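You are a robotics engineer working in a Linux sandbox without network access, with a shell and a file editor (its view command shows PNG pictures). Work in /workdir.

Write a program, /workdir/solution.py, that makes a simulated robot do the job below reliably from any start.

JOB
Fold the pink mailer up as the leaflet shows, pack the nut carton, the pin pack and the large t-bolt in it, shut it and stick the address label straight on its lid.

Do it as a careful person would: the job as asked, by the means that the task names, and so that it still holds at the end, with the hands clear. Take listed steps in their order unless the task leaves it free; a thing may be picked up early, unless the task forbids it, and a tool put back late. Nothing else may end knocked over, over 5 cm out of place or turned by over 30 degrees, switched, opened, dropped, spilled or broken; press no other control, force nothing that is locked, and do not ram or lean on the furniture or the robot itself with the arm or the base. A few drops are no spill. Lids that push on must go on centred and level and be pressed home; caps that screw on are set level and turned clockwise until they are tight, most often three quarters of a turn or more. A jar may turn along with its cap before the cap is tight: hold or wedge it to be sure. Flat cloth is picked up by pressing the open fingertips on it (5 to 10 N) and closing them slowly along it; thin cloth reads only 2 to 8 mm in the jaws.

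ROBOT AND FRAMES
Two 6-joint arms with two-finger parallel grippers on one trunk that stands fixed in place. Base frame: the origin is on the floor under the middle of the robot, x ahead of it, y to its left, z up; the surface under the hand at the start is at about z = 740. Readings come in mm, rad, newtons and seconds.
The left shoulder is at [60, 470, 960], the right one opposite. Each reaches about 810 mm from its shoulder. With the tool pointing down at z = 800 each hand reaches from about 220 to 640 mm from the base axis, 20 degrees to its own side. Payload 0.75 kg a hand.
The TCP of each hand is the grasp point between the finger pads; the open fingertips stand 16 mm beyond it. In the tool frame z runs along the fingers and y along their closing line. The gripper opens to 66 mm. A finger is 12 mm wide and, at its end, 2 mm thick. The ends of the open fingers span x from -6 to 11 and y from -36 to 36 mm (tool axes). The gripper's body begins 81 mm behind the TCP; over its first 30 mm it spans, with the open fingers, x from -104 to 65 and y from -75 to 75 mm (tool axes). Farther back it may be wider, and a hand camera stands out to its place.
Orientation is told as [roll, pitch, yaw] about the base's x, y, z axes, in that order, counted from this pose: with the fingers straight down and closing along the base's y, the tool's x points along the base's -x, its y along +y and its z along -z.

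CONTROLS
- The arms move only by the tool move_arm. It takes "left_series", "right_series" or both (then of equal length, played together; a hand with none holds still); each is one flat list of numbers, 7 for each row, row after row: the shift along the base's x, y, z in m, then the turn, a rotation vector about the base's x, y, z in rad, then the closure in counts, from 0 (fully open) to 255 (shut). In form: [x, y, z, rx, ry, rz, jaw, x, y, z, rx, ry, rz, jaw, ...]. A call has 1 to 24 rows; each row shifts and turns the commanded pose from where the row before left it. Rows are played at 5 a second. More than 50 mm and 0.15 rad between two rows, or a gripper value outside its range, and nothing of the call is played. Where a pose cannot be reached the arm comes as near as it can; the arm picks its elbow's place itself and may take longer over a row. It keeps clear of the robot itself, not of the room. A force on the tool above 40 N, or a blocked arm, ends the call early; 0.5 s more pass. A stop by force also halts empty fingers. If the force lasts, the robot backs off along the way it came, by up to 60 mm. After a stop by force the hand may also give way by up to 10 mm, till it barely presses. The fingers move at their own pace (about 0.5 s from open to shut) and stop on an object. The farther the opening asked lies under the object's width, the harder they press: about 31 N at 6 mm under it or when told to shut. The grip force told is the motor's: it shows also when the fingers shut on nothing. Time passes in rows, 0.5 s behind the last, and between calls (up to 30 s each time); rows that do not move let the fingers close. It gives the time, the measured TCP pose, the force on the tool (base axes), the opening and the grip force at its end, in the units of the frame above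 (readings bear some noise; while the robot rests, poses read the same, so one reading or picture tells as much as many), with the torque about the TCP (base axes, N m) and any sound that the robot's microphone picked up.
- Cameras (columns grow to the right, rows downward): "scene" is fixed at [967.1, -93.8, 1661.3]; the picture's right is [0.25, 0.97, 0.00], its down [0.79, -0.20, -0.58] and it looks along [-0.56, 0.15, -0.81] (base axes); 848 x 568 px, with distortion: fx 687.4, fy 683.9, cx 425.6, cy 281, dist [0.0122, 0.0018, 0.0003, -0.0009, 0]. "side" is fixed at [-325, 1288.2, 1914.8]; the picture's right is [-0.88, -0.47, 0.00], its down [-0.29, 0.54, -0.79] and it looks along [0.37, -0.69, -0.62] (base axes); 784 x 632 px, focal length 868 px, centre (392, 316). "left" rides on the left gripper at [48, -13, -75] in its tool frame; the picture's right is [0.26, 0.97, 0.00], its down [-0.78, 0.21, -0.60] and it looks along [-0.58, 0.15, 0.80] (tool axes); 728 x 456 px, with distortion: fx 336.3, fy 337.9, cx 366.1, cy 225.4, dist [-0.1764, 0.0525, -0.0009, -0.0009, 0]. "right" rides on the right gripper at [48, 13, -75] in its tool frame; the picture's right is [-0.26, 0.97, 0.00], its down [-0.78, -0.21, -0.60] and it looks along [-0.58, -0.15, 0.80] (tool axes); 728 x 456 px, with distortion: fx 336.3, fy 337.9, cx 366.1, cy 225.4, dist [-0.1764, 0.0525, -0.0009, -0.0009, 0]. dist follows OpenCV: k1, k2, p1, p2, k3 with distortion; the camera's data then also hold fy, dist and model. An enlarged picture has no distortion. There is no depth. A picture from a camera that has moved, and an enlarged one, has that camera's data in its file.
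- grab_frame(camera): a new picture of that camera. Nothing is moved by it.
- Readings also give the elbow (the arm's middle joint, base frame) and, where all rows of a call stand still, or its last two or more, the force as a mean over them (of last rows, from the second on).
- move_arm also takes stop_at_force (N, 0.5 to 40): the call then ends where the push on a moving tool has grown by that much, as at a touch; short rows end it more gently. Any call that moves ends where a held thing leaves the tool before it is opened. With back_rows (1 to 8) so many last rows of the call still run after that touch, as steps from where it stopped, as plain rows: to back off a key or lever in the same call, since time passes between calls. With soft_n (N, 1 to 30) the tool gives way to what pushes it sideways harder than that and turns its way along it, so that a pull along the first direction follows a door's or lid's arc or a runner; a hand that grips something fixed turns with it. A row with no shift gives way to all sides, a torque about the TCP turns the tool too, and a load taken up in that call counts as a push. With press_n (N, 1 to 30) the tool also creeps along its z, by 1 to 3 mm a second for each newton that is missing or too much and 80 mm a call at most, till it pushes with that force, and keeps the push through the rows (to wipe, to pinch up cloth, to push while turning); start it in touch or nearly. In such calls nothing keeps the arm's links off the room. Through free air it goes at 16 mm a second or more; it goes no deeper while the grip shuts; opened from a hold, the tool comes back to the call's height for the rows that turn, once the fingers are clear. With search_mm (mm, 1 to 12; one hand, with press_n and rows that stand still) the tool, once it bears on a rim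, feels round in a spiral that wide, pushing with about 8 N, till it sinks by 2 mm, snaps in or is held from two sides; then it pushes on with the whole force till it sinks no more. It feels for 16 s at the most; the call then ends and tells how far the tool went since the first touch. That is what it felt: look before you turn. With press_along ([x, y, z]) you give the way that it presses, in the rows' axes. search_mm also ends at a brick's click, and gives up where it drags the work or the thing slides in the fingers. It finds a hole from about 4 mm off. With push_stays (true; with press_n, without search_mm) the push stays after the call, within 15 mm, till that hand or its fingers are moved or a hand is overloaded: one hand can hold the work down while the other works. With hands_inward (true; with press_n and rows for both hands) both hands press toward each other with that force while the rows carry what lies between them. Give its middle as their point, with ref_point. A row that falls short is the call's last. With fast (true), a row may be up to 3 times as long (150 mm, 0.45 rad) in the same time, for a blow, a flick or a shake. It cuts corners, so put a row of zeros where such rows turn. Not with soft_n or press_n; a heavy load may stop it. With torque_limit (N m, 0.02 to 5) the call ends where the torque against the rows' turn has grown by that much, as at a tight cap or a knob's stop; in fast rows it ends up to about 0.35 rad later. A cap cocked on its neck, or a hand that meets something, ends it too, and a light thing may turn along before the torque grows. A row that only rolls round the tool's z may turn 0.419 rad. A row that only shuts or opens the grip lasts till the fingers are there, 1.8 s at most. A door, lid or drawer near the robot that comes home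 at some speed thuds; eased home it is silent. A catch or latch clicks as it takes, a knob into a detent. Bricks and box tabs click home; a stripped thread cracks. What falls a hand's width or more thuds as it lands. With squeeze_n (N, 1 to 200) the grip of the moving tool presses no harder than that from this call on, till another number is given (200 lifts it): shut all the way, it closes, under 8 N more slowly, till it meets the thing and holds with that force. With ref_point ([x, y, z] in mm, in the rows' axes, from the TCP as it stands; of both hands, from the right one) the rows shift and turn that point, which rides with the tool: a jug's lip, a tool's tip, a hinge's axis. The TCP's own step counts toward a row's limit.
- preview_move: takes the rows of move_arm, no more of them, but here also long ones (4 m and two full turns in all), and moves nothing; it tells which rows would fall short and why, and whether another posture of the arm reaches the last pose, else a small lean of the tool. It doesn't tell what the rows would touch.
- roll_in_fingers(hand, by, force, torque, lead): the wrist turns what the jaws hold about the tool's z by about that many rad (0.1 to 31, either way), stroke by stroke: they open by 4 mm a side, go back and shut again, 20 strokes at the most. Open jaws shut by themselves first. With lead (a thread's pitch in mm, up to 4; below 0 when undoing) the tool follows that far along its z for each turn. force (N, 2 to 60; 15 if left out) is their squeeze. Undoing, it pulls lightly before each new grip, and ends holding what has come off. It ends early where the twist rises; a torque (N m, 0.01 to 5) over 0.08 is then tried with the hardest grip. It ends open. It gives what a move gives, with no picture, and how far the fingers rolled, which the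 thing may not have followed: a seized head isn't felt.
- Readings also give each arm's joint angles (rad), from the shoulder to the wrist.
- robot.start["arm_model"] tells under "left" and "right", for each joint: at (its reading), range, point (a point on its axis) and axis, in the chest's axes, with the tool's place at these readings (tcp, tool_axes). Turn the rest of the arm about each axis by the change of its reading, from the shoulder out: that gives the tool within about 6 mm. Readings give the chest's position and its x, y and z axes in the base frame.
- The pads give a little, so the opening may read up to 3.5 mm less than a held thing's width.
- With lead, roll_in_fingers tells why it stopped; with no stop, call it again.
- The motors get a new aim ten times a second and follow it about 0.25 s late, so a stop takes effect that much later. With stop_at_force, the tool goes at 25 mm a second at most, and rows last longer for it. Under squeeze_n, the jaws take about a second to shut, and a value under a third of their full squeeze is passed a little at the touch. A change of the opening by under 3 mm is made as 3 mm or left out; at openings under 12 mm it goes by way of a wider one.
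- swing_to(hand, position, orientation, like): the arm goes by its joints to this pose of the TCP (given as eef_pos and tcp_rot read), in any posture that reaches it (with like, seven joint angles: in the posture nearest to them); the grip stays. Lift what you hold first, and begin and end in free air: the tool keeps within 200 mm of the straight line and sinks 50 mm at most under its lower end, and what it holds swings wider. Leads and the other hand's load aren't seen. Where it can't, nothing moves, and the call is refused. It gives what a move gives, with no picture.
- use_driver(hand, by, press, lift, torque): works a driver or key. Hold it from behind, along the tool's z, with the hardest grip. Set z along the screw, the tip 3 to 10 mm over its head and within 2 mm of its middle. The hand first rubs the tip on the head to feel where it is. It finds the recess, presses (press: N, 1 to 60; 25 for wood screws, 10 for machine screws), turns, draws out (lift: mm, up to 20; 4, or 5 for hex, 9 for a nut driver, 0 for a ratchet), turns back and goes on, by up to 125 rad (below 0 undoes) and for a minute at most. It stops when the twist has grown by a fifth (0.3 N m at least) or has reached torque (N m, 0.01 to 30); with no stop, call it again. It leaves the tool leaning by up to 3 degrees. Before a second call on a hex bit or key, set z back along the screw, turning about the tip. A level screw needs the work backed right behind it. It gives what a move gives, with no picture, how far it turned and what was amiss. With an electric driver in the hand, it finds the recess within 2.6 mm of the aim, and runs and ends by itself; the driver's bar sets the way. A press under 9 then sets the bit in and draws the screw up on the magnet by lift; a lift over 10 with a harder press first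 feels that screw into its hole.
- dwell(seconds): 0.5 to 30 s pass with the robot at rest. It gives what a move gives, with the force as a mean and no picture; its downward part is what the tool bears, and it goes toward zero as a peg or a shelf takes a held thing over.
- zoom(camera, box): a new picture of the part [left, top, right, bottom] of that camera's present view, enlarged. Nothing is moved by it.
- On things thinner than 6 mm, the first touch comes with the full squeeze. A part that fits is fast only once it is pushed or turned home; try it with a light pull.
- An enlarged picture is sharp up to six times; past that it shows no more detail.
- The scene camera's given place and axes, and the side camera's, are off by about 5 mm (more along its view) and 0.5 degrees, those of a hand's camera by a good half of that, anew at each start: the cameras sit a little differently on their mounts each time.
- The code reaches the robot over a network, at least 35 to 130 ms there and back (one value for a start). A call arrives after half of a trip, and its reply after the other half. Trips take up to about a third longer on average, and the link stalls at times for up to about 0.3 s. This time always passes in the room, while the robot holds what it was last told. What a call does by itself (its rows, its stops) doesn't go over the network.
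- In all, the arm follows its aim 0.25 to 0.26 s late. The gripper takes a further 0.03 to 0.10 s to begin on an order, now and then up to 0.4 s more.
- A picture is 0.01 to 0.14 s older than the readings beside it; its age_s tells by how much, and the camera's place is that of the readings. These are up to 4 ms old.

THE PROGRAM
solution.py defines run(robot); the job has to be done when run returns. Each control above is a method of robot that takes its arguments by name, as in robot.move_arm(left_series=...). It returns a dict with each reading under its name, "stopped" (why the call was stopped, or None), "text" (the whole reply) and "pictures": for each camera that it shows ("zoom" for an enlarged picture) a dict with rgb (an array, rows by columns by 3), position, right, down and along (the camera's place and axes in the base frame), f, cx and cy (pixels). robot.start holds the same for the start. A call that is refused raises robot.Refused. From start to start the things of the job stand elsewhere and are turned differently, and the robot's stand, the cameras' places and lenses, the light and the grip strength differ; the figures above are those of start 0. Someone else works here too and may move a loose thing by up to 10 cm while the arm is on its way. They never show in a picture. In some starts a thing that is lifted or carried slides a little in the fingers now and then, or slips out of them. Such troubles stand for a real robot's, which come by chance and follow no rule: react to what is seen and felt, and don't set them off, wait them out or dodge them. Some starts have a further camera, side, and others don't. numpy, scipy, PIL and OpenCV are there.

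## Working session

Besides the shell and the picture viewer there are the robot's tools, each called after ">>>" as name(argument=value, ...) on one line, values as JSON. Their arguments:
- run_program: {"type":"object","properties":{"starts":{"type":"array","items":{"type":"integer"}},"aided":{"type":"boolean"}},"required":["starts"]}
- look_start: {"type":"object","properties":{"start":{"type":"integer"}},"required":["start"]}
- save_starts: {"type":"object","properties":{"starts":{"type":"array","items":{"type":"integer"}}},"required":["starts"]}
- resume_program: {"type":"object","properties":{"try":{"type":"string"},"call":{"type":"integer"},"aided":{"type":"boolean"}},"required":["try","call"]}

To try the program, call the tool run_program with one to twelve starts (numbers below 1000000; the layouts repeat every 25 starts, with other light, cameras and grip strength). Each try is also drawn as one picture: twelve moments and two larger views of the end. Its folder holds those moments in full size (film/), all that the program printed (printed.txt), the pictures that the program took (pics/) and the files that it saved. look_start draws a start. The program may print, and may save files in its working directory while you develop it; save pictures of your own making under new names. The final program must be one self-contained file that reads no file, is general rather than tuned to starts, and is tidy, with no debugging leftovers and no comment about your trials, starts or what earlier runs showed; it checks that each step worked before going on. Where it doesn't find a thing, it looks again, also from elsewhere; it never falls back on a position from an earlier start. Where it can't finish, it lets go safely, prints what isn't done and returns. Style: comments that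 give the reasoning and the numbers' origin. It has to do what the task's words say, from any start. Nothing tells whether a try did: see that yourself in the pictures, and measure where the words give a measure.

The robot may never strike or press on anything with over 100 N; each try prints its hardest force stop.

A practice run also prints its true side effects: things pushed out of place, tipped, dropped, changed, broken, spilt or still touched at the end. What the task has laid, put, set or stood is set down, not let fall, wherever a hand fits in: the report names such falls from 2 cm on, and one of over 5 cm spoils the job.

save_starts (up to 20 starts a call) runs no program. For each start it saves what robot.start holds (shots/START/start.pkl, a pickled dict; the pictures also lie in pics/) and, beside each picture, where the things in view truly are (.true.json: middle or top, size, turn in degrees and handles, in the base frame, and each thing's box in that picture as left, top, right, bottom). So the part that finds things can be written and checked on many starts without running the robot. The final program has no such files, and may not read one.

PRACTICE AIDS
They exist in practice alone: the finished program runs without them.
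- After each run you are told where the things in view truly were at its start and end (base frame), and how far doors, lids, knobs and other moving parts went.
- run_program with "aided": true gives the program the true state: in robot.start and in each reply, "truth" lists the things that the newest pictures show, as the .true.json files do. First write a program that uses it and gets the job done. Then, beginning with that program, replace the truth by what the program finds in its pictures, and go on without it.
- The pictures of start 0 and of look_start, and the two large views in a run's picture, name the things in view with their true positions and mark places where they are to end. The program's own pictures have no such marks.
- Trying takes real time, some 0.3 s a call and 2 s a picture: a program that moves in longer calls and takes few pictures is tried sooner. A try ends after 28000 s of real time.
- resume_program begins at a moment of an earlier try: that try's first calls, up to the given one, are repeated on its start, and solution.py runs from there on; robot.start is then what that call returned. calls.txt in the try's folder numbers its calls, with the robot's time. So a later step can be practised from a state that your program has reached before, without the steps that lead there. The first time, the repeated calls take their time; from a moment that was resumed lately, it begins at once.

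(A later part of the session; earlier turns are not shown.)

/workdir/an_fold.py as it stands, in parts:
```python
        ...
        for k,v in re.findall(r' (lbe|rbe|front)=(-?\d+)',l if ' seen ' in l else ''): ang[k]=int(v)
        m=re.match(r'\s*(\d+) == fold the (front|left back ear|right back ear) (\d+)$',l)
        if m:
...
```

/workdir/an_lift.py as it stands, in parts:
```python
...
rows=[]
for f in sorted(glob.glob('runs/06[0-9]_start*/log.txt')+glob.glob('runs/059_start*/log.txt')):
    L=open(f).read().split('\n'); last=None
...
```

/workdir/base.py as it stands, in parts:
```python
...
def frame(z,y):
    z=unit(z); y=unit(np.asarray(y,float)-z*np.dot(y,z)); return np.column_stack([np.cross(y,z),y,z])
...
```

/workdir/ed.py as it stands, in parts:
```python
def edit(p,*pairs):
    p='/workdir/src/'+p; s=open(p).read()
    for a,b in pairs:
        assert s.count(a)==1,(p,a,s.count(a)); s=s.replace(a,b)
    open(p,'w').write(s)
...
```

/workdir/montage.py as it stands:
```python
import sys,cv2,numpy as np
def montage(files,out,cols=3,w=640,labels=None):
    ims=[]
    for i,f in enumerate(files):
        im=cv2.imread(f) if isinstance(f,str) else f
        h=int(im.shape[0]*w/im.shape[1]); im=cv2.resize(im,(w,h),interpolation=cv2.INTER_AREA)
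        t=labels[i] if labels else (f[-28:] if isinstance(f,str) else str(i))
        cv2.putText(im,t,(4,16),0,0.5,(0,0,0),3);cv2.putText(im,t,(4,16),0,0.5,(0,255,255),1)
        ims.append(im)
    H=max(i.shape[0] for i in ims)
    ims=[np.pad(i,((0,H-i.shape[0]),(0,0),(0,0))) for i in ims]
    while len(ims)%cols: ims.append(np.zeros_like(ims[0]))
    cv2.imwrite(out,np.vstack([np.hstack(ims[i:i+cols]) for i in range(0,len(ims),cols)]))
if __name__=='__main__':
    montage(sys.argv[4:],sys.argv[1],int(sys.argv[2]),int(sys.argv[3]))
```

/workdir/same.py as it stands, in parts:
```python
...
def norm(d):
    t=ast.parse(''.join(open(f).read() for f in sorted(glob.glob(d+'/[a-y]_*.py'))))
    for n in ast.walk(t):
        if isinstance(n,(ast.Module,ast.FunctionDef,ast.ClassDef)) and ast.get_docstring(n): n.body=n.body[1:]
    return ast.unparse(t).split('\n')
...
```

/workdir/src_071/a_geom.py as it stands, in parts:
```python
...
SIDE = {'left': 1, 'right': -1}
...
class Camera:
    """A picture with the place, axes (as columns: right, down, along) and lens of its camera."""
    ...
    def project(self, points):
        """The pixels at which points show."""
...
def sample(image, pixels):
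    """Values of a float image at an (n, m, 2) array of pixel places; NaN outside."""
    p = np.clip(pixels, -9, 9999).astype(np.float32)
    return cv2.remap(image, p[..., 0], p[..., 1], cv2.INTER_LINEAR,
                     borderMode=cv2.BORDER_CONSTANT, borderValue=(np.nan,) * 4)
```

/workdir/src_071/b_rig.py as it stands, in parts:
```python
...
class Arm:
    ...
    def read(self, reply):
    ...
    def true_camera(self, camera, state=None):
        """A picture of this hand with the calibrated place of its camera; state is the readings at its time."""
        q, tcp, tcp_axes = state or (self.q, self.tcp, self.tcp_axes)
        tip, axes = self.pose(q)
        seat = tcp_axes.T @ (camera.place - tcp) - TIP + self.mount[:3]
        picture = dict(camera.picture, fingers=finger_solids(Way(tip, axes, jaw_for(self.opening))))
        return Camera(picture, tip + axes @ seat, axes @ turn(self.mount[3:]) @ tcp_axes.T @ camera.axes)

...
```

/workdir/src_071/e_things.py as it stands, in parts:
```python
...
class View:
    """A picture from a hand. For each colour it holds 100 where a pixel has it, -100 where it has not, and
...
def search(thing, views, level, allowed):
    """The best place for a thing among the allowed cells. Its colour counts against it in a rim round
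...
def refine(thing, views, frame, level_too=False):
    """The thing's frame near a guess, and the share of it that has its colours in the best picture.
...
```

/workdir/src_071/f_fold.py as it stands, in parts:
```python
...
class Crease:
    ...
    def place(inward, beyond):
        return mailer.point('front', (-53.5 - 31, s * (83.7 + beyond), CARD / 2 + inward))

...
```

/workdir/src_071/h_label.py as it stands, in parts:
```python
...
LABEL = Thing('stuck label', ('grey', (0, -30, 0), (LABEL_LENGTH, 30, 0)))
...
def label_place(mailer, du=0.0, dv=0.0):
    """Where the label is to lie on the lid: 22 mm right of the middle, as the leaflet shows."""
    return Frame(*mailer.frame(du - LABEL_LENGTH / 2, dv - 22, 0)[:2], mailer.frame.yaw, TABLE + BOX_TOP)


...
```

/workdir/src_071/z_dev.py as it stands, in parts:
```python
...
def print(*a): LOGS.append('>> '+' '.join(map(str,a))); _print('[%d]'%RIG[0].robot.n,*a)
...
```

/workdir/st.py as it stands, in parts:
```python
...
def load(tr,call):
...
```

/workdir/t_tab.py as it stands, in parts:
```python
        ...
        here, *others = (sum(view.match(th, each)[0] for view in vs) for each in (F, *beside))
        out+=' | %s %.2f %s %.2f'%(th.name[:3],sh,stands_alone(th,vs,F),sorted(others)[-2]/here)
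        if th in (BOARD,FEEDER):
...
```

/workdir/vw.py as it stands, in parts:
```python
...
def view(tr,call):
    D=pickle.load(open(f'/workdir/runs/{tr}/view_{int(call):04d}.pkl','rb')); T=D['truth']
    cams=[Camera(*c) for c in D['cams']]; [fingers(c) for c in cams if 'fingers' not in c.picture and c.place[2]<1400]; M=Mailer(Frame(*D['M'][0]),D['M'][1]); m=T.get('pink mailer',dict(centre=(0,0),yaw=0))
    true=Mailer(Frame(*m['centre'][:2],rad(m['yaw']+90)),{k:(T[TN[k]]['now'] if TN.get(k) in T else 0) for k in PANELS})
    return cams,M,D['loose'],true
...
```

```bash
cd /workdir; tail -22 runs/071_start777773/log.txt | cut -c1-200; cat src/h_label.py; ls runs/071_start777773/pics | tail -14
```

```text
 656 1387s seen (384.6 22.6 -4.3) lw=111 lid=-2 sh [0.75, 0.88]
 656 == fold the right wing 1
     plan right wing r ([149.0, -77.5, 0.6, 1.0], 0.5) ([-10.0, 117.5, -0.5, 1.0], 0.9)
 680 1435s seen (384.9 25.0 -4.8) rw=101 lid=-1 lw=103 sh [0.72, 0.88]
 680 == lower the lid 1
     plan lid l ([0.0, 0.4, 1.0], 0.4)
 689 1460s seen (383.8 25.5 -4.6) lid=42 sh [0.76, 0.91]
 689 == shut the lid 1
     plan lid r ([-15.0, -0.4, -1.0], 1.0) ([15.0, 0.7, 0.1, 4.71], 0.5)
 707 1500s seen (378.5 23.7 -7.8) lid=91 flap=96 sh [0.93, 0.92]
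        share stuck label 0.00 
        share stuck label 0.00 
 707 == stick the label on 1
        share stuck label 0.43 
      label (array([ 13.9, -44.6,  58.5]), np.float64(-0.4))
 711 1500s seen (378.7 23.6 -7.8)  sh [0.95, 0.94]
        share stuck label 0.00 
 711 == press the label down 1
        share stuck label 0.97 
      label (array([ 13.4, -45.3,  58.5]), np.float64(0.0))
     plan label r ([0.2, 1.0, 2.4], 0.1)
 731 1547s seen (379.5 25.4 -7.5)  sh [0.95, 0.96]


# ---------------------------------------------------------------------------------------------
# The label. Its frame lies at the middle of the free end, with x toward the feeder.
# ---------------------------------------------------------------------------------------------
# It is 80 by 60 mm and lies on the feeder, 75 mm over the table, with 20 mm of it standing free.
LABEL_LENGTH, LABEL_LEVEL, GRIP_DEPTH = 80.0, TABLE + 75, 10.0
LABEL = Thing('stuck label', ('grey', (0, -30, 0), (LABEL_LENGTH, 30, 0)))
WHITE_LABEL = Thing('label', ('white', (0, -30, 0), (LABEL_LENGTH, 30, 0)))


def label_axes(frame, pitch, swing):
    """Tool axes for fingers that point along the label and down at it by `pitch`."""
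    return axes_across(frame.way(np.sin(pitch), 0, np.cos(pitch)), *swing)


def lower_finger_way(frame, pitch, swing, x, z, opening, order=None):
    """The waypoint that has the tip of the finger under the label at x and z of the frame."""
    axes = label_axes(frame, pitch, swing)
    return Way(frame(x, 0, z) + swing[1] * axes[:, 1] * opening / 2, axes, jaw_for(opening if order is None else order))


def taking_ways(label, pitch, swing):
    """The lower finger lifts the free end till it lies along the finger; then the upper one closes."""
    into, across = vec(np.cos(pitch), -np.sin(pitch)), vec(np.sin(pitch), np.cos(pitch))

    def way(edge, opening=50):
        return lower_finger_way(label, pitch, swing, *(edge + GRIP_DEPTH * into), opening)

    # The label bends where it leaves the feeder, so its edge rises on an arc of the free length.
    arc = [20 * vec(1 - np.cos(a), np.sin(a)) for a in np.linspace(0, 0.8 * pitch, 6)]
    come = [way(vec(-10, 50)), way(vec(-10, 0)), way(-3 * across)]
    close = [way(arc[-1], opening) for opening in (36, 22, 10, 0)] + [Way(jaw=SHUT)] * 5
    peel = [way(arc[-1] + by, 0) for by in ((5, 12), (18, 38), (30, 62), (26, 105))]
    return come, [way(edge) for edge in arc], close, peel


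def label_place(mailer, du=0.0, dv=0.0):
    """Where the label is to lie on the lid: 22 mm right of the middle, as the leaflet shows."""
    return Frame(*mailer.frame(du - LABEL_LENGTH / 2, dv - 22, 0)[:2], mailer.frame.yaw, TABLE + BOX_TOP)


def label_on_lid(rig, mailer):
    """The frame of the label as the hands see it on the lid from their lookouts, or None."""
    place, views = label_place(mailer), []
    for hand in SIDE:
        go_home(rig, hand, mailer.cloud())
        if rig.real:
            views.append(view_from(rig, hand, around(place(LABEL.rims), 40)))
    seen, share = refine(LABEL, views, place)
    return seen if share > 0.3 and np.linalg.norm(seen.origin - place.origin) < 35 else None


def laying_ways(place, last, swing):
    """The far end of the label is set on the lid and the rest rolled down from there, the hand ending
    at the pitch `last`. The opened fingers then draw back from under the near end."""
    def way(slope, tilt, clear=0.0, opening=0, back=0.0):
        # The label is a little shorter from end to end where it is bowed.
        chord = (LABEL_LENGTH - GRIP_DEPTH) * (1 - 0.07 * (tilt - slope) ** 2 * min(slope / 0.35, 1))
        along, height = LABEL_LENGTH - chord * np.cos(slope) - back, chord * np.sin(slope) + clear
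        return lower_finger_way(place, tilt, swing, along, height, opening)

    start = max(last, 0.9)
    come = [way(start + 0.05, start, clear) for clear in (50, 6)]
    lay = [way(s, np.interp(s, (0.3, start), (last, start))) for s in np.linspace(start + 0.05, 0.07, 12)]
    leave = [way(0.07, last, 0, opening) for opening in (4, 8, 12, 16, 16, 16)]
    return come, lay, leave + [way(0.07, last, clear, 16, back) for back, clear in ((6, 0), (14, 1), (22, 5), (24, 20))]


def stick_label(rig, mailer):
    """Peels the label off the feeder, which stands on the right, and lays it on the lid."""
    hand, card, place = 'right', mailer.cloud(), label_place(mailer)
    if label_on_lid(rig, mailer):
        return
    feeder = locate(rig, mailer, FEEDER, hand) if rig.real else rig.room.frames[FEEDER]
    label = Frame(*feeder.origin[:2], feeder.yaw, LABEL_LEVEL)

    def taking(option):
        come, lift, close, peel = taking_ways(label, *option)
        return [come[0], come[1], lift[-1], close[3], peel[-1]]

    def laying(option):
        come, lay, leave = laying_ways(place, *option)
        return [come[0], *lay[::4], lay[-1], leave[-2], backed_off(leave[-1], 30)]

    def lay_plan(take):
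        options = [(abs(last - 0.7), (last, take.option[1])) for last in np.arange(0.6, 1.3, 0.1)]
        return Stroke(rig, hand, options, laying).best(limit=rig.limit)

    room = rig.room
    try:
        # The fingers come close to the feeder's front, so there only its top counts.
        rig.room = room.having(FEEDER, Frame(*feeder(16, 0, 0)[:2], feeder.yaw, TABLE - 14))
        takes = [take for flip in (1, -1) for take in Stroke(
            rig, hand, [(2 * (pitch - 0.7) + cost, (pitch, swing)) for pitch in np.arange(0.7, 1.41, 0.1)
                        for cost, swing in swings(0.6) if swing[1] == flip], taking, card).best(count=4)]
    finally:
        rig.room = room
    plans = [(take, lay) for take in takes for lay in lay_plan(take)]
    if not plans:
        raise Trouble('the hands cannot get at the label')
    take, lay = min(plans, key=lambda both: both[0].cost + both[1].cost)
    rig.cost = max(rig.cost, lay.cost)
    go_home(rig, 'left', card)
    travel(rig, hand, take.poses[0].q, take.poses[0].way.jaw, card)
    # A look from above and one from just before the label take out what error the arm has in this posture.
    for _ in range(2):
        if rig.real:
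            view = view_from(rig, hand)
            rig.check(view.match(WHITE_LABEL, label)[0] > 0, 'the label is not where it should be')
            # Glare on the feeder can pass for label, so only a correction of the arm's size is believed.
            seen = refine(WHITE_LABEL, [view], label, level_too=True)[0]
            label = seen if distance(seen, label) < 7 else label
        come, lift, close, peel = taking_ways(label, *take.option)
        rig.move({hand: come[1]}, step=12, squeeze_n=12)
        rig.settle([hand], 1.2, 2)
    rig.move({hand: come[2:] + lift}, step=4)
    rig.move({hand: close}, step=4)
    # As far as the hand has ended beside its goal, the label sits off the middle of the fingers.
    aside = feeder.way(0, 1, 0) @ (rig[hand].pose()[0] - rig[hand].goal.tip)
    rig.move({hand: peel}, step=6, free=False)
    rig[hand].load = np.array([(x, 0, z) for x in (-30, 0, 30) for z in (0, 35, 70)], float)
    # Trailing its aim, the hand lays the label some 2 mm short and 2 mm to the right.
    come, down, leave = laying_ways(label_place(mailer, 2, 2 + aside), *lay.option)
    travel(rig, hand, lay.poses[0].q, card=card)
    rig.move({hand: come[1]}, step=12)
    rig.settle([hand], 1.2, 2)
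    rig.move({hand: down}, step=5)
    rig[hand].load = NO_LOAD
    rig.move({hand: leave}, step=4)
    rig.move({hand: backed_off(leave[-1], 30)})
    rig.check(label_on_lid(rig, mailer), 'the label is not on the lid')


def press_label(rig, mailer):
    """Dabs the label down all over, from the end that was laid first."""
    place = label_on_lid(rig, mailer) or label_place(mailer)
    spots = [place(x, y * (-1) ** i, -2) for i, x in enumerate((70, 50, 30, 10)) for y in (-19, 0, 19)]

    def ways(option):
        swing, yaw = option
        return [finger_way(point, axes_across(place.way(np.cos(yaw), np.sin(yaw), 0), *swing), 0, 0) for point in spots]

    def stroke(option):
        way = ways(option)
        return [backed_off(way[0], 40), way[2], way[-1], backed_off(way[-1], 40)]

    hand, plan = best_hand(rig, SIDE, [(cost, (swing, yaw)) for cost, swing in swings(0.6) for yaw in (0, 0.8, 1.6, 2.4)],
                           stroke, (), 'label')
    go_home(rig, other_hand(hand), mailer.cloud())
    travel(rig, hand, plan.poses[0].q, SHUT, mailer.cloud())
    for way in ways(plan.option):
        rig.move({hand: [backed_off(way, 10), way, *[Way(push=-7 * UP)] * 3, Way(), backed_off(way, 10)]}, step=8, free=False)
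    rig.move({hand: plan.poses[-1].way})
769_zoom.json
769_zoom.png
770_zoom.json
770_zoom.png
771_zoom.json
771_zoom.png
772_zoom.json
772_zoom.png
773_zoom.json
773_zoom.png
791_zoom.json
791_zoom.png
792_zoom.json
792_zoom.png
```

```bash
cd /workdir; P=runs/071_start777773/pics; ls $P | grep png | tail -12 | tr '\n' ' '; rm -f v/a.png; python montage.py v/a.png 3 520 $(ls $P/*.png | tail -12 | sed -n 3,12p)
```

```text
748_zoom.png 749_zoom.png 766_zoom.png 767_zoom.png 768_zoom.png 769_zoom.png 770_zoom.png 771_zoom.png 772_zoom.png 773_zoom.png 791_zoom.png 792_zoom.png 
```

View /workdir/v/a.png

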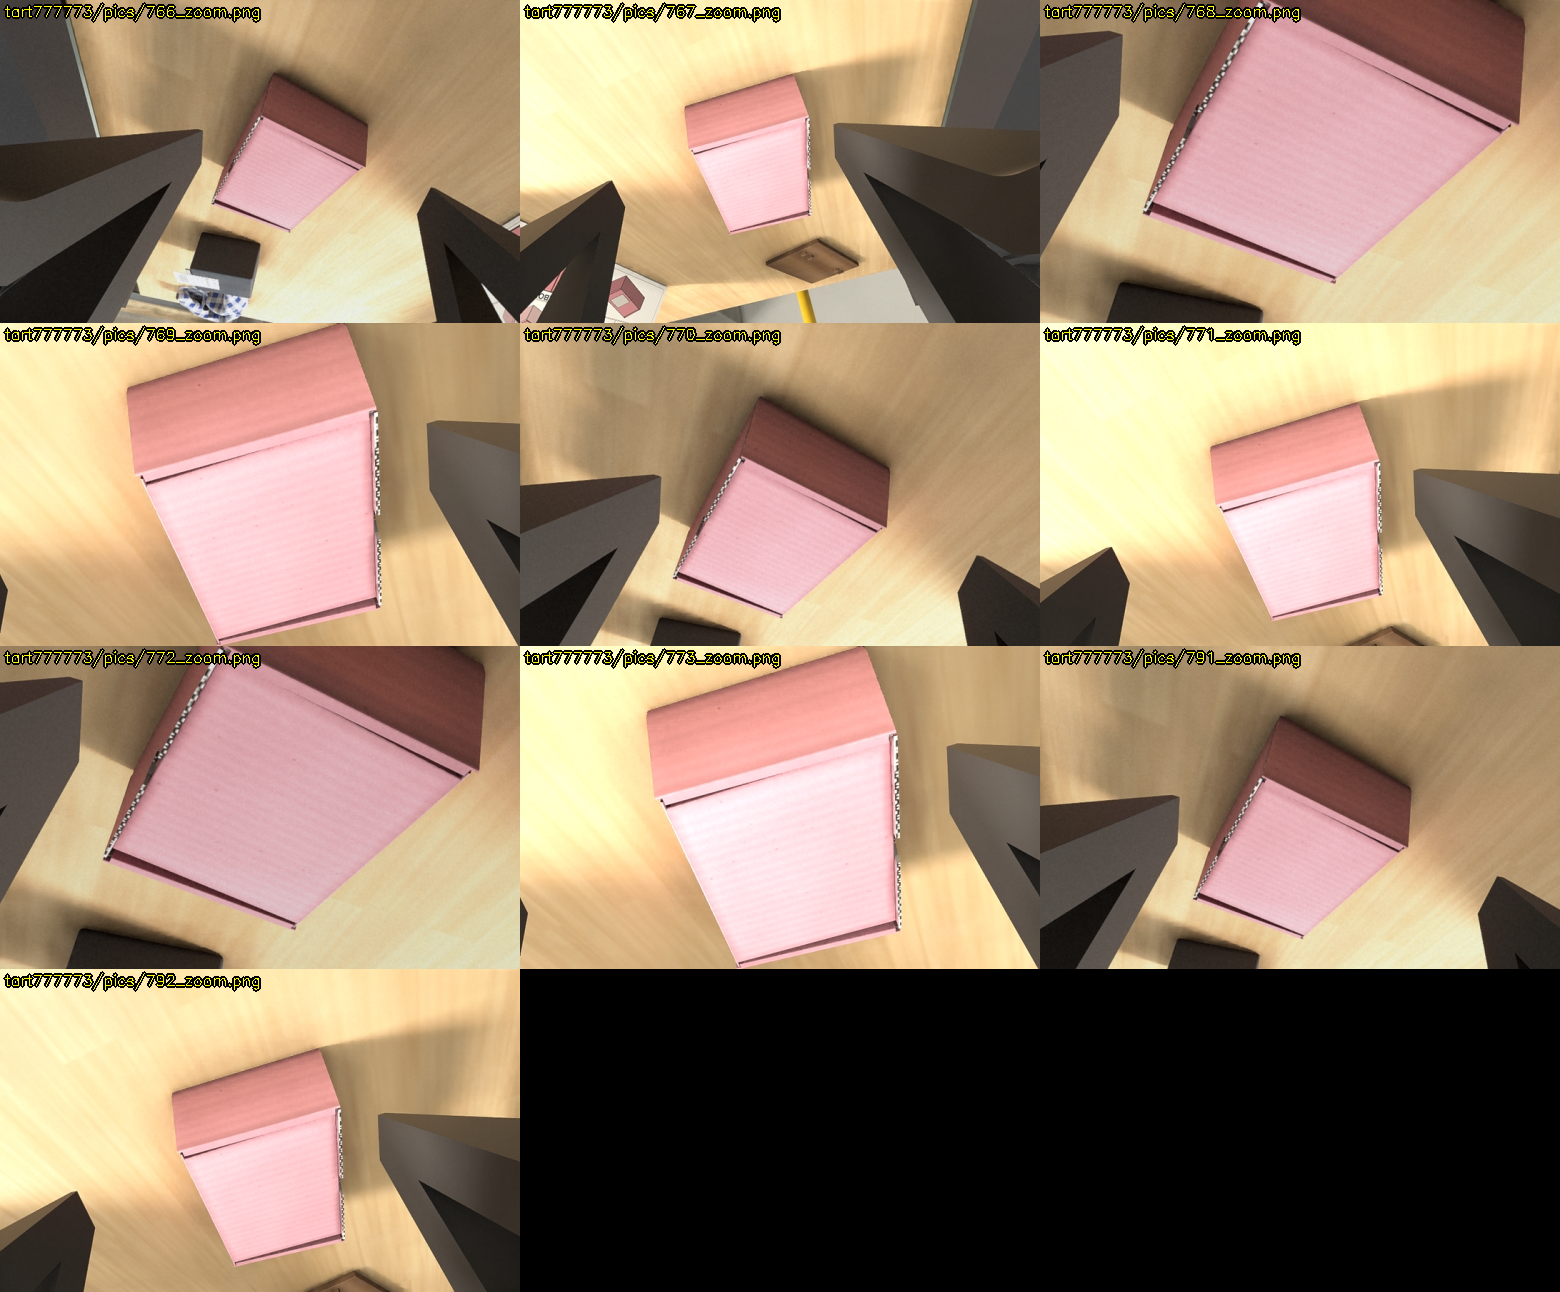

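```bash
cd /workdir; rm -f v/a.png; F=""; for s in 071_start304 071_start1005 071_start20024 071_start4051 071_start90009 071_start611 071_start33316 071_start142; do F="$F $(ls runs/$s/pics/*.png | sort -V | tail -4 | head -2)"; done; python montage.py v/a.png 4 400 $F; grep -h "share stuck label" -A1 runs/07[01]_*/log.txt runs/063_*/log.txt | grep -B1 "label (array" | grep share | awk '{printf "%s ", $4}'; sed -n 1,60p src/c_flat.py
```

```text
0.97 0.97 0.98 0.98 0.98 0.97 0.97 0.96 0.94 0.95 0.97 0.97 0.97 0.97 0.96 0.96 0.96 0.96 0.95 0.95 0.95 0.96 0.96 0.97 0.96 0.95 0.43 0.97 0.97 0.97 0.96 0.96 0.95 0.94 0.96 0.95 0.96 0.96 0.96 0.97 0.98 0.97 0.97 0.97 

# ---------------------------------------------------------------------------------------------
# The flat blank, and calibration of the arms on it. Places on the blank are (u, v): u points from
# the middle of the base to the lid, v to the left.
# ---------------------------------------------------------------------------------------------
CARD = 1.6  # its thickness
# The left half of the outline, measured on rectified pictures, without the slits and tabs.
CUT_EDGES = [
    [(-111.8, 10.5), (-111.8, 83.5)], [(-110, 83.7), (-108.8, 107), (-94.5, 132.7), (-60, 132.7)],
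    [(-54.7, 128), (-54.7, 144)], [(-51.5, 144.5), (-48.3, 204.8), (-38, 204.8)], [(-18, 204.8), (18, 204.8)],
    [(38, 204.8), (48.3, 204.8), (51.5, 144.5)], [(54.7, 144), (54.7, 128)],
    [(60, 132.7), (94.5, 132.7), (108.8, 107), (110, 83.7)],
    [(113.5, 80), (116.5, 92), (124, 103.5), (134, 113), (145, 120.5), (157, 127.3), (193.7, 127.3), (211, 79)],
    [(216.5, 73.5), (246.5, 73.5), (255, 71.8), (262, 67), (266.8, 60), (268.5, 51.5), (268.5, 0)]]


def edge_points(lines, step=3.0):
    """Points along the lines and along their mirror images, with the outward direction at each."""
    points, normals = [], []
    for line in lines:
        for a, b in zip(np.array(line, float), np.array(line[1:], float)):
            length = np.linalg.norm(b - a)
            t = (b - a) / length
            for s in np.linspace(2, length - 2, max(2, int(length / step))):
                points.append(np.r_[a + t * s, 0])
                normals.append(vec(-t[1], t[0], 0))
    mirror = vec(1, -1, 1)
    return np.vstack([points, points * mirror]), np.vstack([normals, normals * mirror])


OUTLINE, OUTWARD = edge_points(CUT_EDGES)


class Frame:
    """A level frame on the table."""

    def __init__(self, x, y, yaw, z=TABLE):
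        self.origin, self.yaw, self.axes = vec(x, y, z), yaw, about_z(yaw)

    def __call__(self, *point):
        return self.origin + np.asarray(point[0] if len(point) == 1 else point, float) @ self.axes.T

    def way(self, *direction):
        return np.asarray(direction[0] if len(direction) == 1 else direction, float) @ self.axes.T

    def local(self, point):
        return (np.asarray(point, float) - self.origin) @ self.axes


def pinkness(rgb):
    """A measure that is above 0 on the card and below 0 on wood, and the brightness."""
    f = cv2.GaussianBlur(rgb.astype(np.float32), (0, 0), 0.8)
    r, g, b = f[..., 0], f[..., 1], f[..., 2]
    return 3 * (b - g + 0.25 * (r - g)) / (r + g + b + 40), f.mean(2)


def find_edges(camera, pink, light, points, outward, reach):
    """Looks up to `reach` pixels across the outline at each point for the step from card to table.
    Gives the points at which there is one, its pixels, and the outline's normals in the picture."""
```

View /workdir/v/a.png

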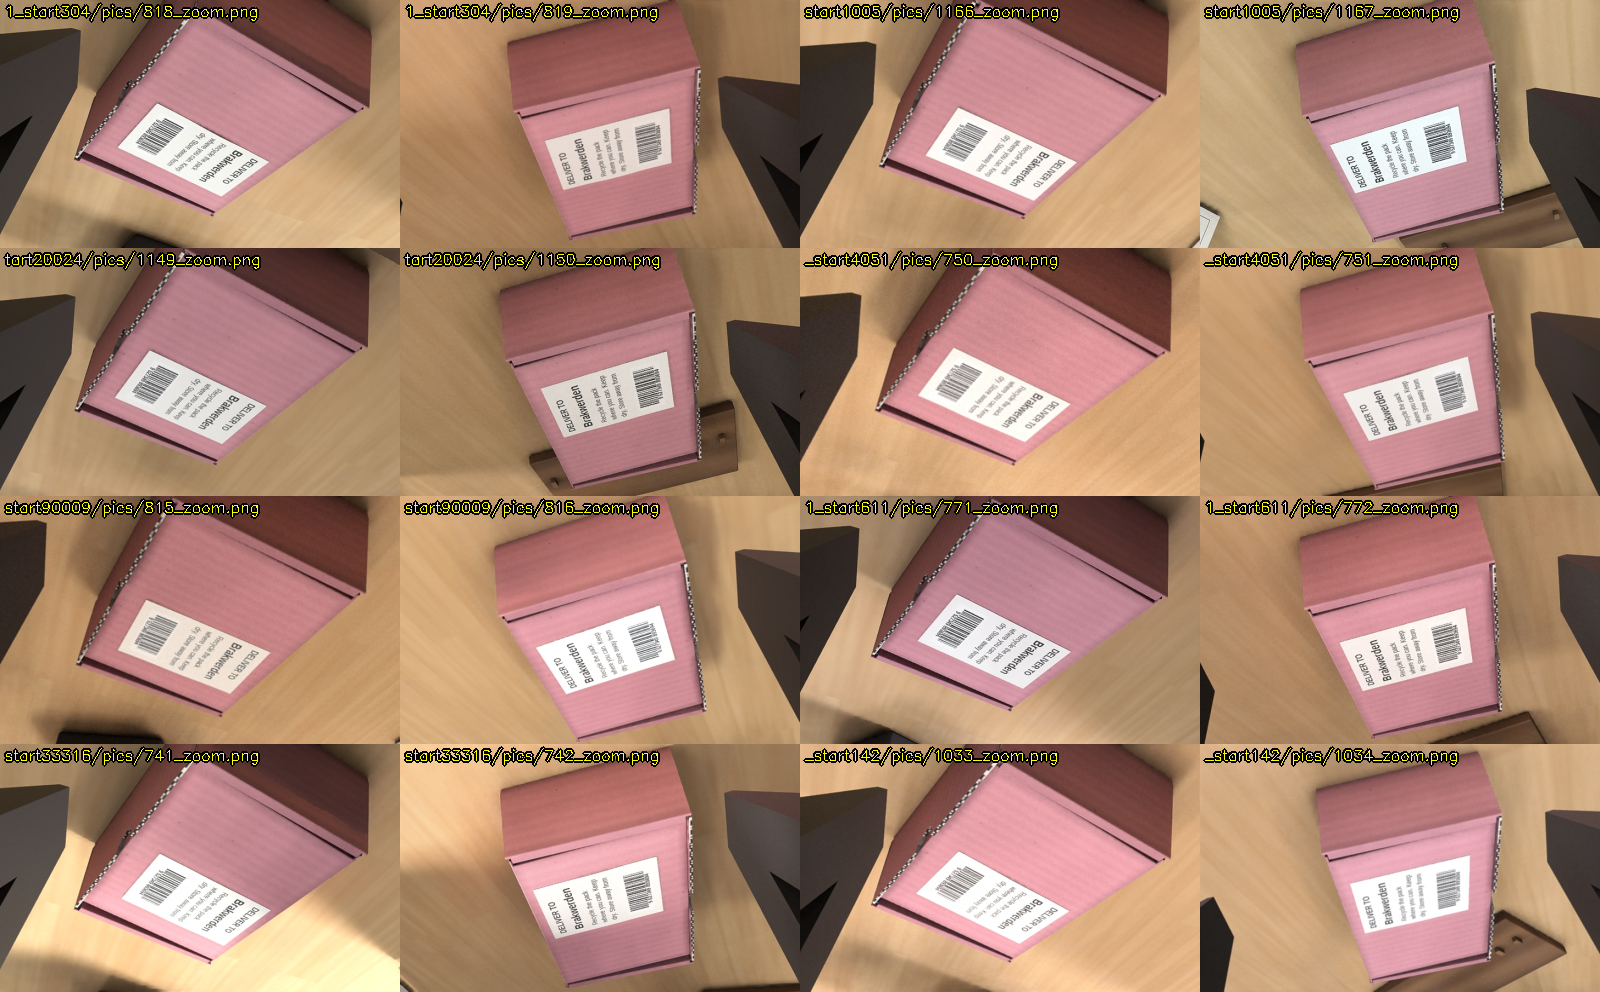

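```bash
cd /workdir; export PYTHONPATH=$PYTHONPATH:/workdir; grep -n "def sample" -A12 src/a_geom.py; cat > /tmp/e5.py <<'EOF'
from ed import *
edit('h_label.py',
('''def label_on_lid(rig, mailer):''','''def print_on(view, frame):
    """The share of the label's inner part that has thin dark lines; a label has about a quarter."""
    x, y = np.meshgrid(np.arange(10, 70, 0.5), np.arange(-20, 20, 0.5))
    light = np.nan_to_num(sample(np.float32(view.camera.rgb[..., 1]), view.camera.project(frame(np.dstack([x, y, 0 * x])))))
    return np.mean(light < 0.85 * cv2.morphologyEx(light, cv2.MORPH_CLOSE, np.ones((9, 9))) - 10)


def label_on_lid(rig, mailer):'''),
('''    return seen if share > 0.3 and np.linalg.norm(seen.origin - place.origin) < 35 else None
''','''    # Glare can turn the bare lid as white as the label, so its print has to show, too.
    found = share > 0.3 and any(print_on(view, seen) > 0.07 for view in views)
    return seen if found and np.linalg.norm(seen.origin - place.origin) < 35 else None
'''))
EOF
python /tmp/e5.py; cat > an_label.py <<'EOF'
from st import *
import json,re
def cam(p):
    j=json.load(open(p.replace('.png','.json'))); j['rgb']=cv2.imread(p)[...,::-1].copy(); return Camera(j)
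for d in sorted(glob.glob('runs/07[01]_*')+glob.glob('runs/063_*')):
    L=open(d+'/log.txt').read()
    if 'press the label' not in L: continue
    P=sorted(glob.glob(d+'/pics/*.png'),key=lambda p:int(re.search(r'pics/(\d+)',p)[1])); N=[int(re.search(r'pics/(\d+)',p)[1]) for p in P]
    last=int(re.findall(r'(\d+) +\d+s seen',L)[-1]); off=N[-1]-last; out=d[5:]
    for key in ('stick the label on 1','press the label down 1'):
        call=int(re.search(r'(\d+) == '+key,L)[1]); rig,M=load(d[5:]+'/../'+d[5:] if 0 else d[5:],call)
        i=N.index(call+off) if call+off in N else None
        if i is None: out+=' ?'; continue
        views=[View(rig[h].true_camera(cam(p))) for h,p in zip(SIDE,P[i+1:i+3])]
        seen,share=refine(LABEL,views,label_place(M))
        out+=' | %s %.2f'%(key[:5],share)+' ink '+' '.join('%.2f'%print_on(v,seen) for v in views)
    print(out,flush=True)
EOF
python an_label.py
```

```text
204:def sample(image, pixels):
205-    """Values of a float image at an (n, m, 2) array of pixel places; NaN outside."""
206-    p = np.clip(pixels, -9, 9999).astype(np.float32)
207-    return cv2.remap(image, p[..., 0], p[..., 1], cv2.INTER_LINEAR,
208-                     borderMode=cv2.BORDER_CONSTANT, borderValue=(np.nan,) * 4)
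209-
063_start53 | stick 0.00 ink 0.00 0.00 | press 0.99 ink 0.26 0.15
063_start56 | stick 0.57 ink 0.00 0.00 | press 0.88 ink 0.08 0.25
063_start57 | stick 0.00 ink 0.00 0.00 | press 0.95 ink 0.27 0.29
063_start62 | stick 0.69 ink 0.00 0.00 | press 0.78 ink 0.30 0.17
063_start63 | stick 0.00 ink 0.00 0.00 | press 0.84 ink 0.31 0.03
063_start64 | stick 0.00 ink 0.00 0.00 | press 0.97 ink 0.16 0.24
063_start68 | stick 0.00 ink 0.00 0.00 | press 0.97 ink 0.27 0.25Traceback (most recent call last):
  File "/workdir/an_label.py", line 11, in <module>
    call=int(re.search(r'(\d+) == '+key,L)[1]); rig,M=load(d[5:]+'/../'+d[5:] if 0 else d[5:],call)
             ~~~~~~~~~~~~~~~~~~~~~~~~~~~~~^^^
TypeError: 'NoneType' object is not subscriptable
```

```bash
cd /workdir; grep -v "share\|felt" runs/071_start1005/log.txt | cut -c1-150 | grep -n "fold the flap 1" ; grep -v "share\|felt" runs/071_start1005/log.txt | cut -c1-150 | sed -n '/fold the flap 1/,/lower the lid 1/p'; echo; grep -v "share\|felt" runs/071_start20024/log.txt | cut -c1-120 | sed -n '/lift the front 1$/,/fold the front 1/p'; grep -h "wing" -A2 runs/07[01]_*/log.txt runs/063_*/log.txt | grep -o " [lr]w=[0-9-]* lid" | awk '{printf "%s ", $1}'
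```

```text
101: 632 == fold the flap 1
 632 == fold the flap 1
     plan flap r ([215.5, -30.0, -0.4, 1.0], 0.2) ([172.0, 58.0, -1.1, 1.0], 0.1)
 654 1379s seen (394.5 -17.5 -5.5) flap=62 lid=0 sh [0.94, 0.92]
 654 == fold the left wing 1
     plan left wing l ([149.0, 77.5, -0.4, 1.0], 0.3) ([-10.0, -117.5, 0.5, -1.0], 0.8)
 677 1436s seen (392.8 -22.1 -5.4) lw=0 lid=-1 sh [0.93, 0.92]
 677 == fold the left wing 2
     plan left wing l ([149.0, 77.5, -0.4, 1.0], 0.3) ([-10.0, -117.5, 0.5, -1.0], 0.8)
 700 1492s seen (392.2 -25.9 -5.9) lw=1 lid=-1 sh [0.94, 0.92]
 700 == fold the left wing 3
     plan left wing l ([149.0, 77.5, -0.4, 1.0], 0.3) ([-10.0, -117.5, 0.5, -1.0], 0.8)
 724 1551s seen (392.5 -30.0 -6.2) lw=1 lid=-2 sh [0.93, 0.92]
 724 == fold the left wing 4
     plan left wing l ([149.0, 77.5, -0.4, 1.0], 0.3) ([-10.0, -117.5, 0.5, -1.0], 0.8)
 748 1608s seen (391.9 -32.9 -6.5) lw=1 lid=-1 sh [0.94, 0.91]
 748 == fold the left wing 5
     plan left wing l ([149.0, 77.5, -0.4, 1.0], 0.3) ([-10.0, -117.5, 0.5, -1.0], 0.8)
 772 1667s seen (393.2 -37.2 -6.6) lw=1 lid=-1 sh [0.93, 0.92]
 772 == fold the left wing 6
     plan left wing l ([149.0, 77.5, -0.4, 1.0], 0.3) ([-10.0, -117.5, 0.5, -1.0], 0.8)
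 796 1725s seen (392.6 -41.0 -6.6) lw=2 lid=-2 sh [0.94, 0.9]
 796 == fold the left wing 7
     plan left wing l ([149.0, 77.5, -0.4, -1.0], 0.3) ([-10.0, -117.5, 0.5, -1.0], 0.8)
 817 1772s seen (385.8 -43.5 -5.4) lw=19 lid=11 sh [0.86, 0.84]
  PLACE [390. -30.] 4 edge 130.0 cpu 112
     plan box l ([-10.0, 117.5, -0.6, 1.0], 3.0)
 832 1804s seen (376.8 -29.1 3.5)  sh [0.88, 0.86]
     plan box r ([-10.0, -117.5, 0.6, -1.0], 4.7)
 847 1833s seen (379.7 -27.3 4.5)  sh [0.86, 0.88]
     plan box r ([-10.0, -117.5, 0.6, -1.0], 3.2)
 862 1862s seen (378.3 -27.0 5.6)  sh [0.88, 0.88]
     plan box r ([-10.0, -117.5, 0.6, -1.0], 3.1)
 877 1890s seen (379.1 -27.8 5.7)  sh [0.87, 0.88]
     plan box r ([-10.0, -117.5, 0.6, -1.0], 3.0)
 892 1919s seen (380.3 -28.8 5.7)  sh [0.89, 0.88]
     plan box r ([-10.0, -117.5, 0.6, -1.0], 3.0)
 907 1947s seen (380.2 -30.2 5.8)  sh [0.88, 0.88]
 907 == fold the left wing 8
     plan left wing l ([149.0, 77.5, -0.4, 1.0], 0.4) ([-10.0, -117.5, 0.6, -1.0], 3.0)
 931 2002s seen (376.6 -34.9 4.5) lw=101 lid=7 sh [0.89, 0.88]
 931 == fold the right wing 1
     plan right wing r ([149.0, -77.5, 0.4, -1.0], 0.3) ([-25.0, 117.5, -0.4, 1.0], 3.6)
 955 2058s seen (365.9 -41.4 7.1) rw=16 lid=13 lw=97 sh [0.92, 0.91]
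  PLACE [390. -10.] 0 edge 130.0 cpu 123
     plan box r ([-25.0, -117.5, 0.4, -1.0], 4.8)
 970 2091s seen (382.1 -12.2 -0.8)  sh [0.89, 0.88]
     plan box l ([-10.0, 117.5, -0.6, 1.0], 3.6)
 985 2120s seen (384.0 -11.9 -1.2)  sh [0.88, 0.89]
     plan box l ([-10.0, 117.5, -0.6, 1.0], 3.5)
 999 2147s seen (383.5 -9.9 -1.2)  sh [0.86, 0.89]
     plan box l ([-10.0, 117.5, -0.6, 1.0], 3.5)
1014 2176s seen (384.5 -9.7 -1.0)  sh [0.86, 0.9]
1014 == fold the right wing 2
     plan right wing r ([149.0, -77.5, 0.4, -1.0], 0.4) ([-10.0, 117.5, -0.6, 1.0], 3.5)
1038 2230s seen (381.4 -6.5 -1.6) rw=102 lid=7 lw=105 sh [0.9, 0.93]
1038 == lower the lid 1

 136 == lift the front 1
     plan front r ([-40.0, -0.0, 1.0], 0.0)
 157  290s seen (321.7 -105.6 -30.5) front=2 sh [0.97, 0.97]
 157 == lift the front 2
     plan front r ([-40.0, 0.2, 1.0], 0.5)
 178  325s seen (320.5 -105.1 -30.3) front=2 sh [0.97, 0.98]
 178 == lift the front 3
     plan front r ([-65.0, -0.0, 1.0], 0.8)
 199  362s seen (318.7 -106.7 -29.8) front=1 sh [0.97, 0.98]
 199 == lift the front 4
     plan front r ([-40.0, -0.2, 1.0], 1.2)
 220  398s seen (317.1 -110.6 -29.3) front=1 sh [0.97, 0.97]
 220 == lift the front 5
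     plan front r ([-65.0, 0.2, 1.0], 1.4)
 241  434s seen (315.9 -111.0 -28.8) front=3 sh [0.97, 0.97]
 241 == lift the front 6
     plan front r ([-40.0, -0.0, 1.0], 1.8)
 262  470s seen (315.2 -113.6 -28.5) front=2 sh [0.97, 0.97]
 262 == lift the front 7
     plan front r ([-65.0, -0.0, 1.0], 2.2)
 287  513s seen (304.9 -114.8 -35.1) front=3 sh [0.97, 0.98]
 287 == lift the front 8
     plan front r ([-40.0, -0.2, 1.0], 2.5)
 308  551s seen (303.5 -114.9 -34.7) front=3 sh [0.96, 0.98]
 308 == lift the front 9
     plan front r ([-65.0, 0.2, 1.0], 2.9)
 327  585s seen (305.6 -114.6 -34.5) front=2 sh [0.97, 0.98]
 327 == lift the front 10
     plan front r ([-65.0, -0.2, 1.0], 3.3)
 347  621s seen (311.1 -115.8 -30.5) front=11 sh [0.98, 0.97]
 347 == fold the front 1
lw=100 rw=101 lw=105 rw=100 lw=105 rw=94 lw=104 rw=102 lw=94 rw=101 lw=3 lw=102 rw=96 lw=0 lw=1 lw=1 lw=1 lw=1 lw=2 lw=19 lw=101 rw=16 rw=102 lw=101 rw=102 lw=26 lw=23 lw=91 rw=101 lw=22 lw=102 rw=101 lw=101 rw=100 lw=101 rw=101 lw=99 rw=98 lw=111 rw=101 lw=102 rw=100 lw=1 lw=107 rw=99 lw=22 lw=101 rw=16 rw=101 lw=101 rw=101 lw=84 lw=104 rw=98 lw=111 rw=101 lw=102 rw=28 rw=19 rw=99 lw=19 lw=102 rw=26 lw=105 rw=27 rw=98 
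```

```bash
cd /workdir; export PYTHONPATH=$PYTHONPATH:/workdir; sed -i "s/    if 'press the label' not in L: continue/    if 'press the label down 1' not in L or 'stick the label on 1' not in L: continue/" an_label.py; python an_label.py 2>&1 | tail -16; sed -n '150,153p' runs/071_start20024/calls.txt | cut -c1-250; sed -n '/lift the front 1$/,/fold the front 1/p' runs/071_start20024/log.txt | grep felt | awk '{printf "%s ", $2}'; echo; sed -n '/lift the front 1$/,/fold the front 1/p' runs/070_start99/log.txt | grep felt | awk '{printf "%s ", $2}'; echo; sed -i "s#glob.glob('runs/06\[0-9\]_start\*/log.txt')#glob.glob('runs/0[67][0-9]_start*/log.txt')#; s/(.\*) (\\\\d)',l)/(.*) (\\\\d+)',l)/" an_lift.py; python an_lift.py front | cut -c1-120
```

```text
063_start68 | stick 0.00 ink 0.00 0.00 | press 0.97 ink 0.27 0.25
070_start75 | stick 0.00 ink 0.00 0.00 | press 0.97 ink 0.26 0.28
070_start77 | stick 0.00 ink 0.00 0.00 | press 0.98 ink 0.29 0.08
070_start81 | stick -0.88 ink 0.00 0.00 | press 0.94 ink 0.01 0.25
070_start83 | stick 0.01 ink 0.00 0.00 | press 0.96 ink 0.27 0.28
070_start85 | stick 0.00 ink 0.00 0.00 | press 0.95 ink 0.20 0.30
070_start99 | stick 0.00 ink 0.00 0.00 | press 0.94 ink 0.27 0.18
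071_start1005 | stick 0.00 ink 0.00 0.00 | press 0.97 ink 0.26 0.30
071_start142 | stick 0.00 ink 0.00 0.00 | press 0.52 ink 0.19 0.05
071_start20024 | stick 0.00 ink 0.00 0.00 | press 0.96 ink 0.27 0.31
071_start304 | stick 0.00 ink 0.00 0.00 | press 0.69 ink 0.21 0.22
071_start33316 | stick 0.00 ink 0.00 0.00 | press 0.96 ink 0.24 0.29
071_start4051 ? | press 0.97 ink 0.10 0.10
071_start611 | stick 0.00 ink 0.00 0.00 | press 0.95 ink 0.27 0.30
071_start777773 | stick 0.37 ink 0.00 0.04 | press 0.96 ink 0.00 0.01
071_start90009 | stick 0.00 ink 0.00 0.00 | press 0.99 ink 0.28 0.08
150 280.3 s move_arm
151 282.2 s move_arm
152 283.4 s move_arm
153 283.5 s grab_frame
-0.5 -0.2 -1.4 -1.1 -0.1 -0.5 -0.2 -0.2 -0.7 -1.4 -0.5 -0.6 -0.9 0.1 -0.4 0.2 -1.0 -0.9 0.0 -0.3 
0.5 0.1 0.2 -0.1 -0.1 -0.2 0.3 -0.1 -0.0 0.3 -0.0 -0.2 0.3 0.3 0.3 0.2 Traceback (most recent call last):
  File "/workdir/an_lift.py", line 17, in <module>
    pt={'ear':(78,100*s),'ner':(0,175*s),'ont':(-80,0)}[name[-3:]]
       ~~~~~~~~~~~~~~~~~~~~~~~~~~~~~~~~~~~~~~~~~~~~~~~~^^^^^^^^^^^
KeyError: 'ack'
```

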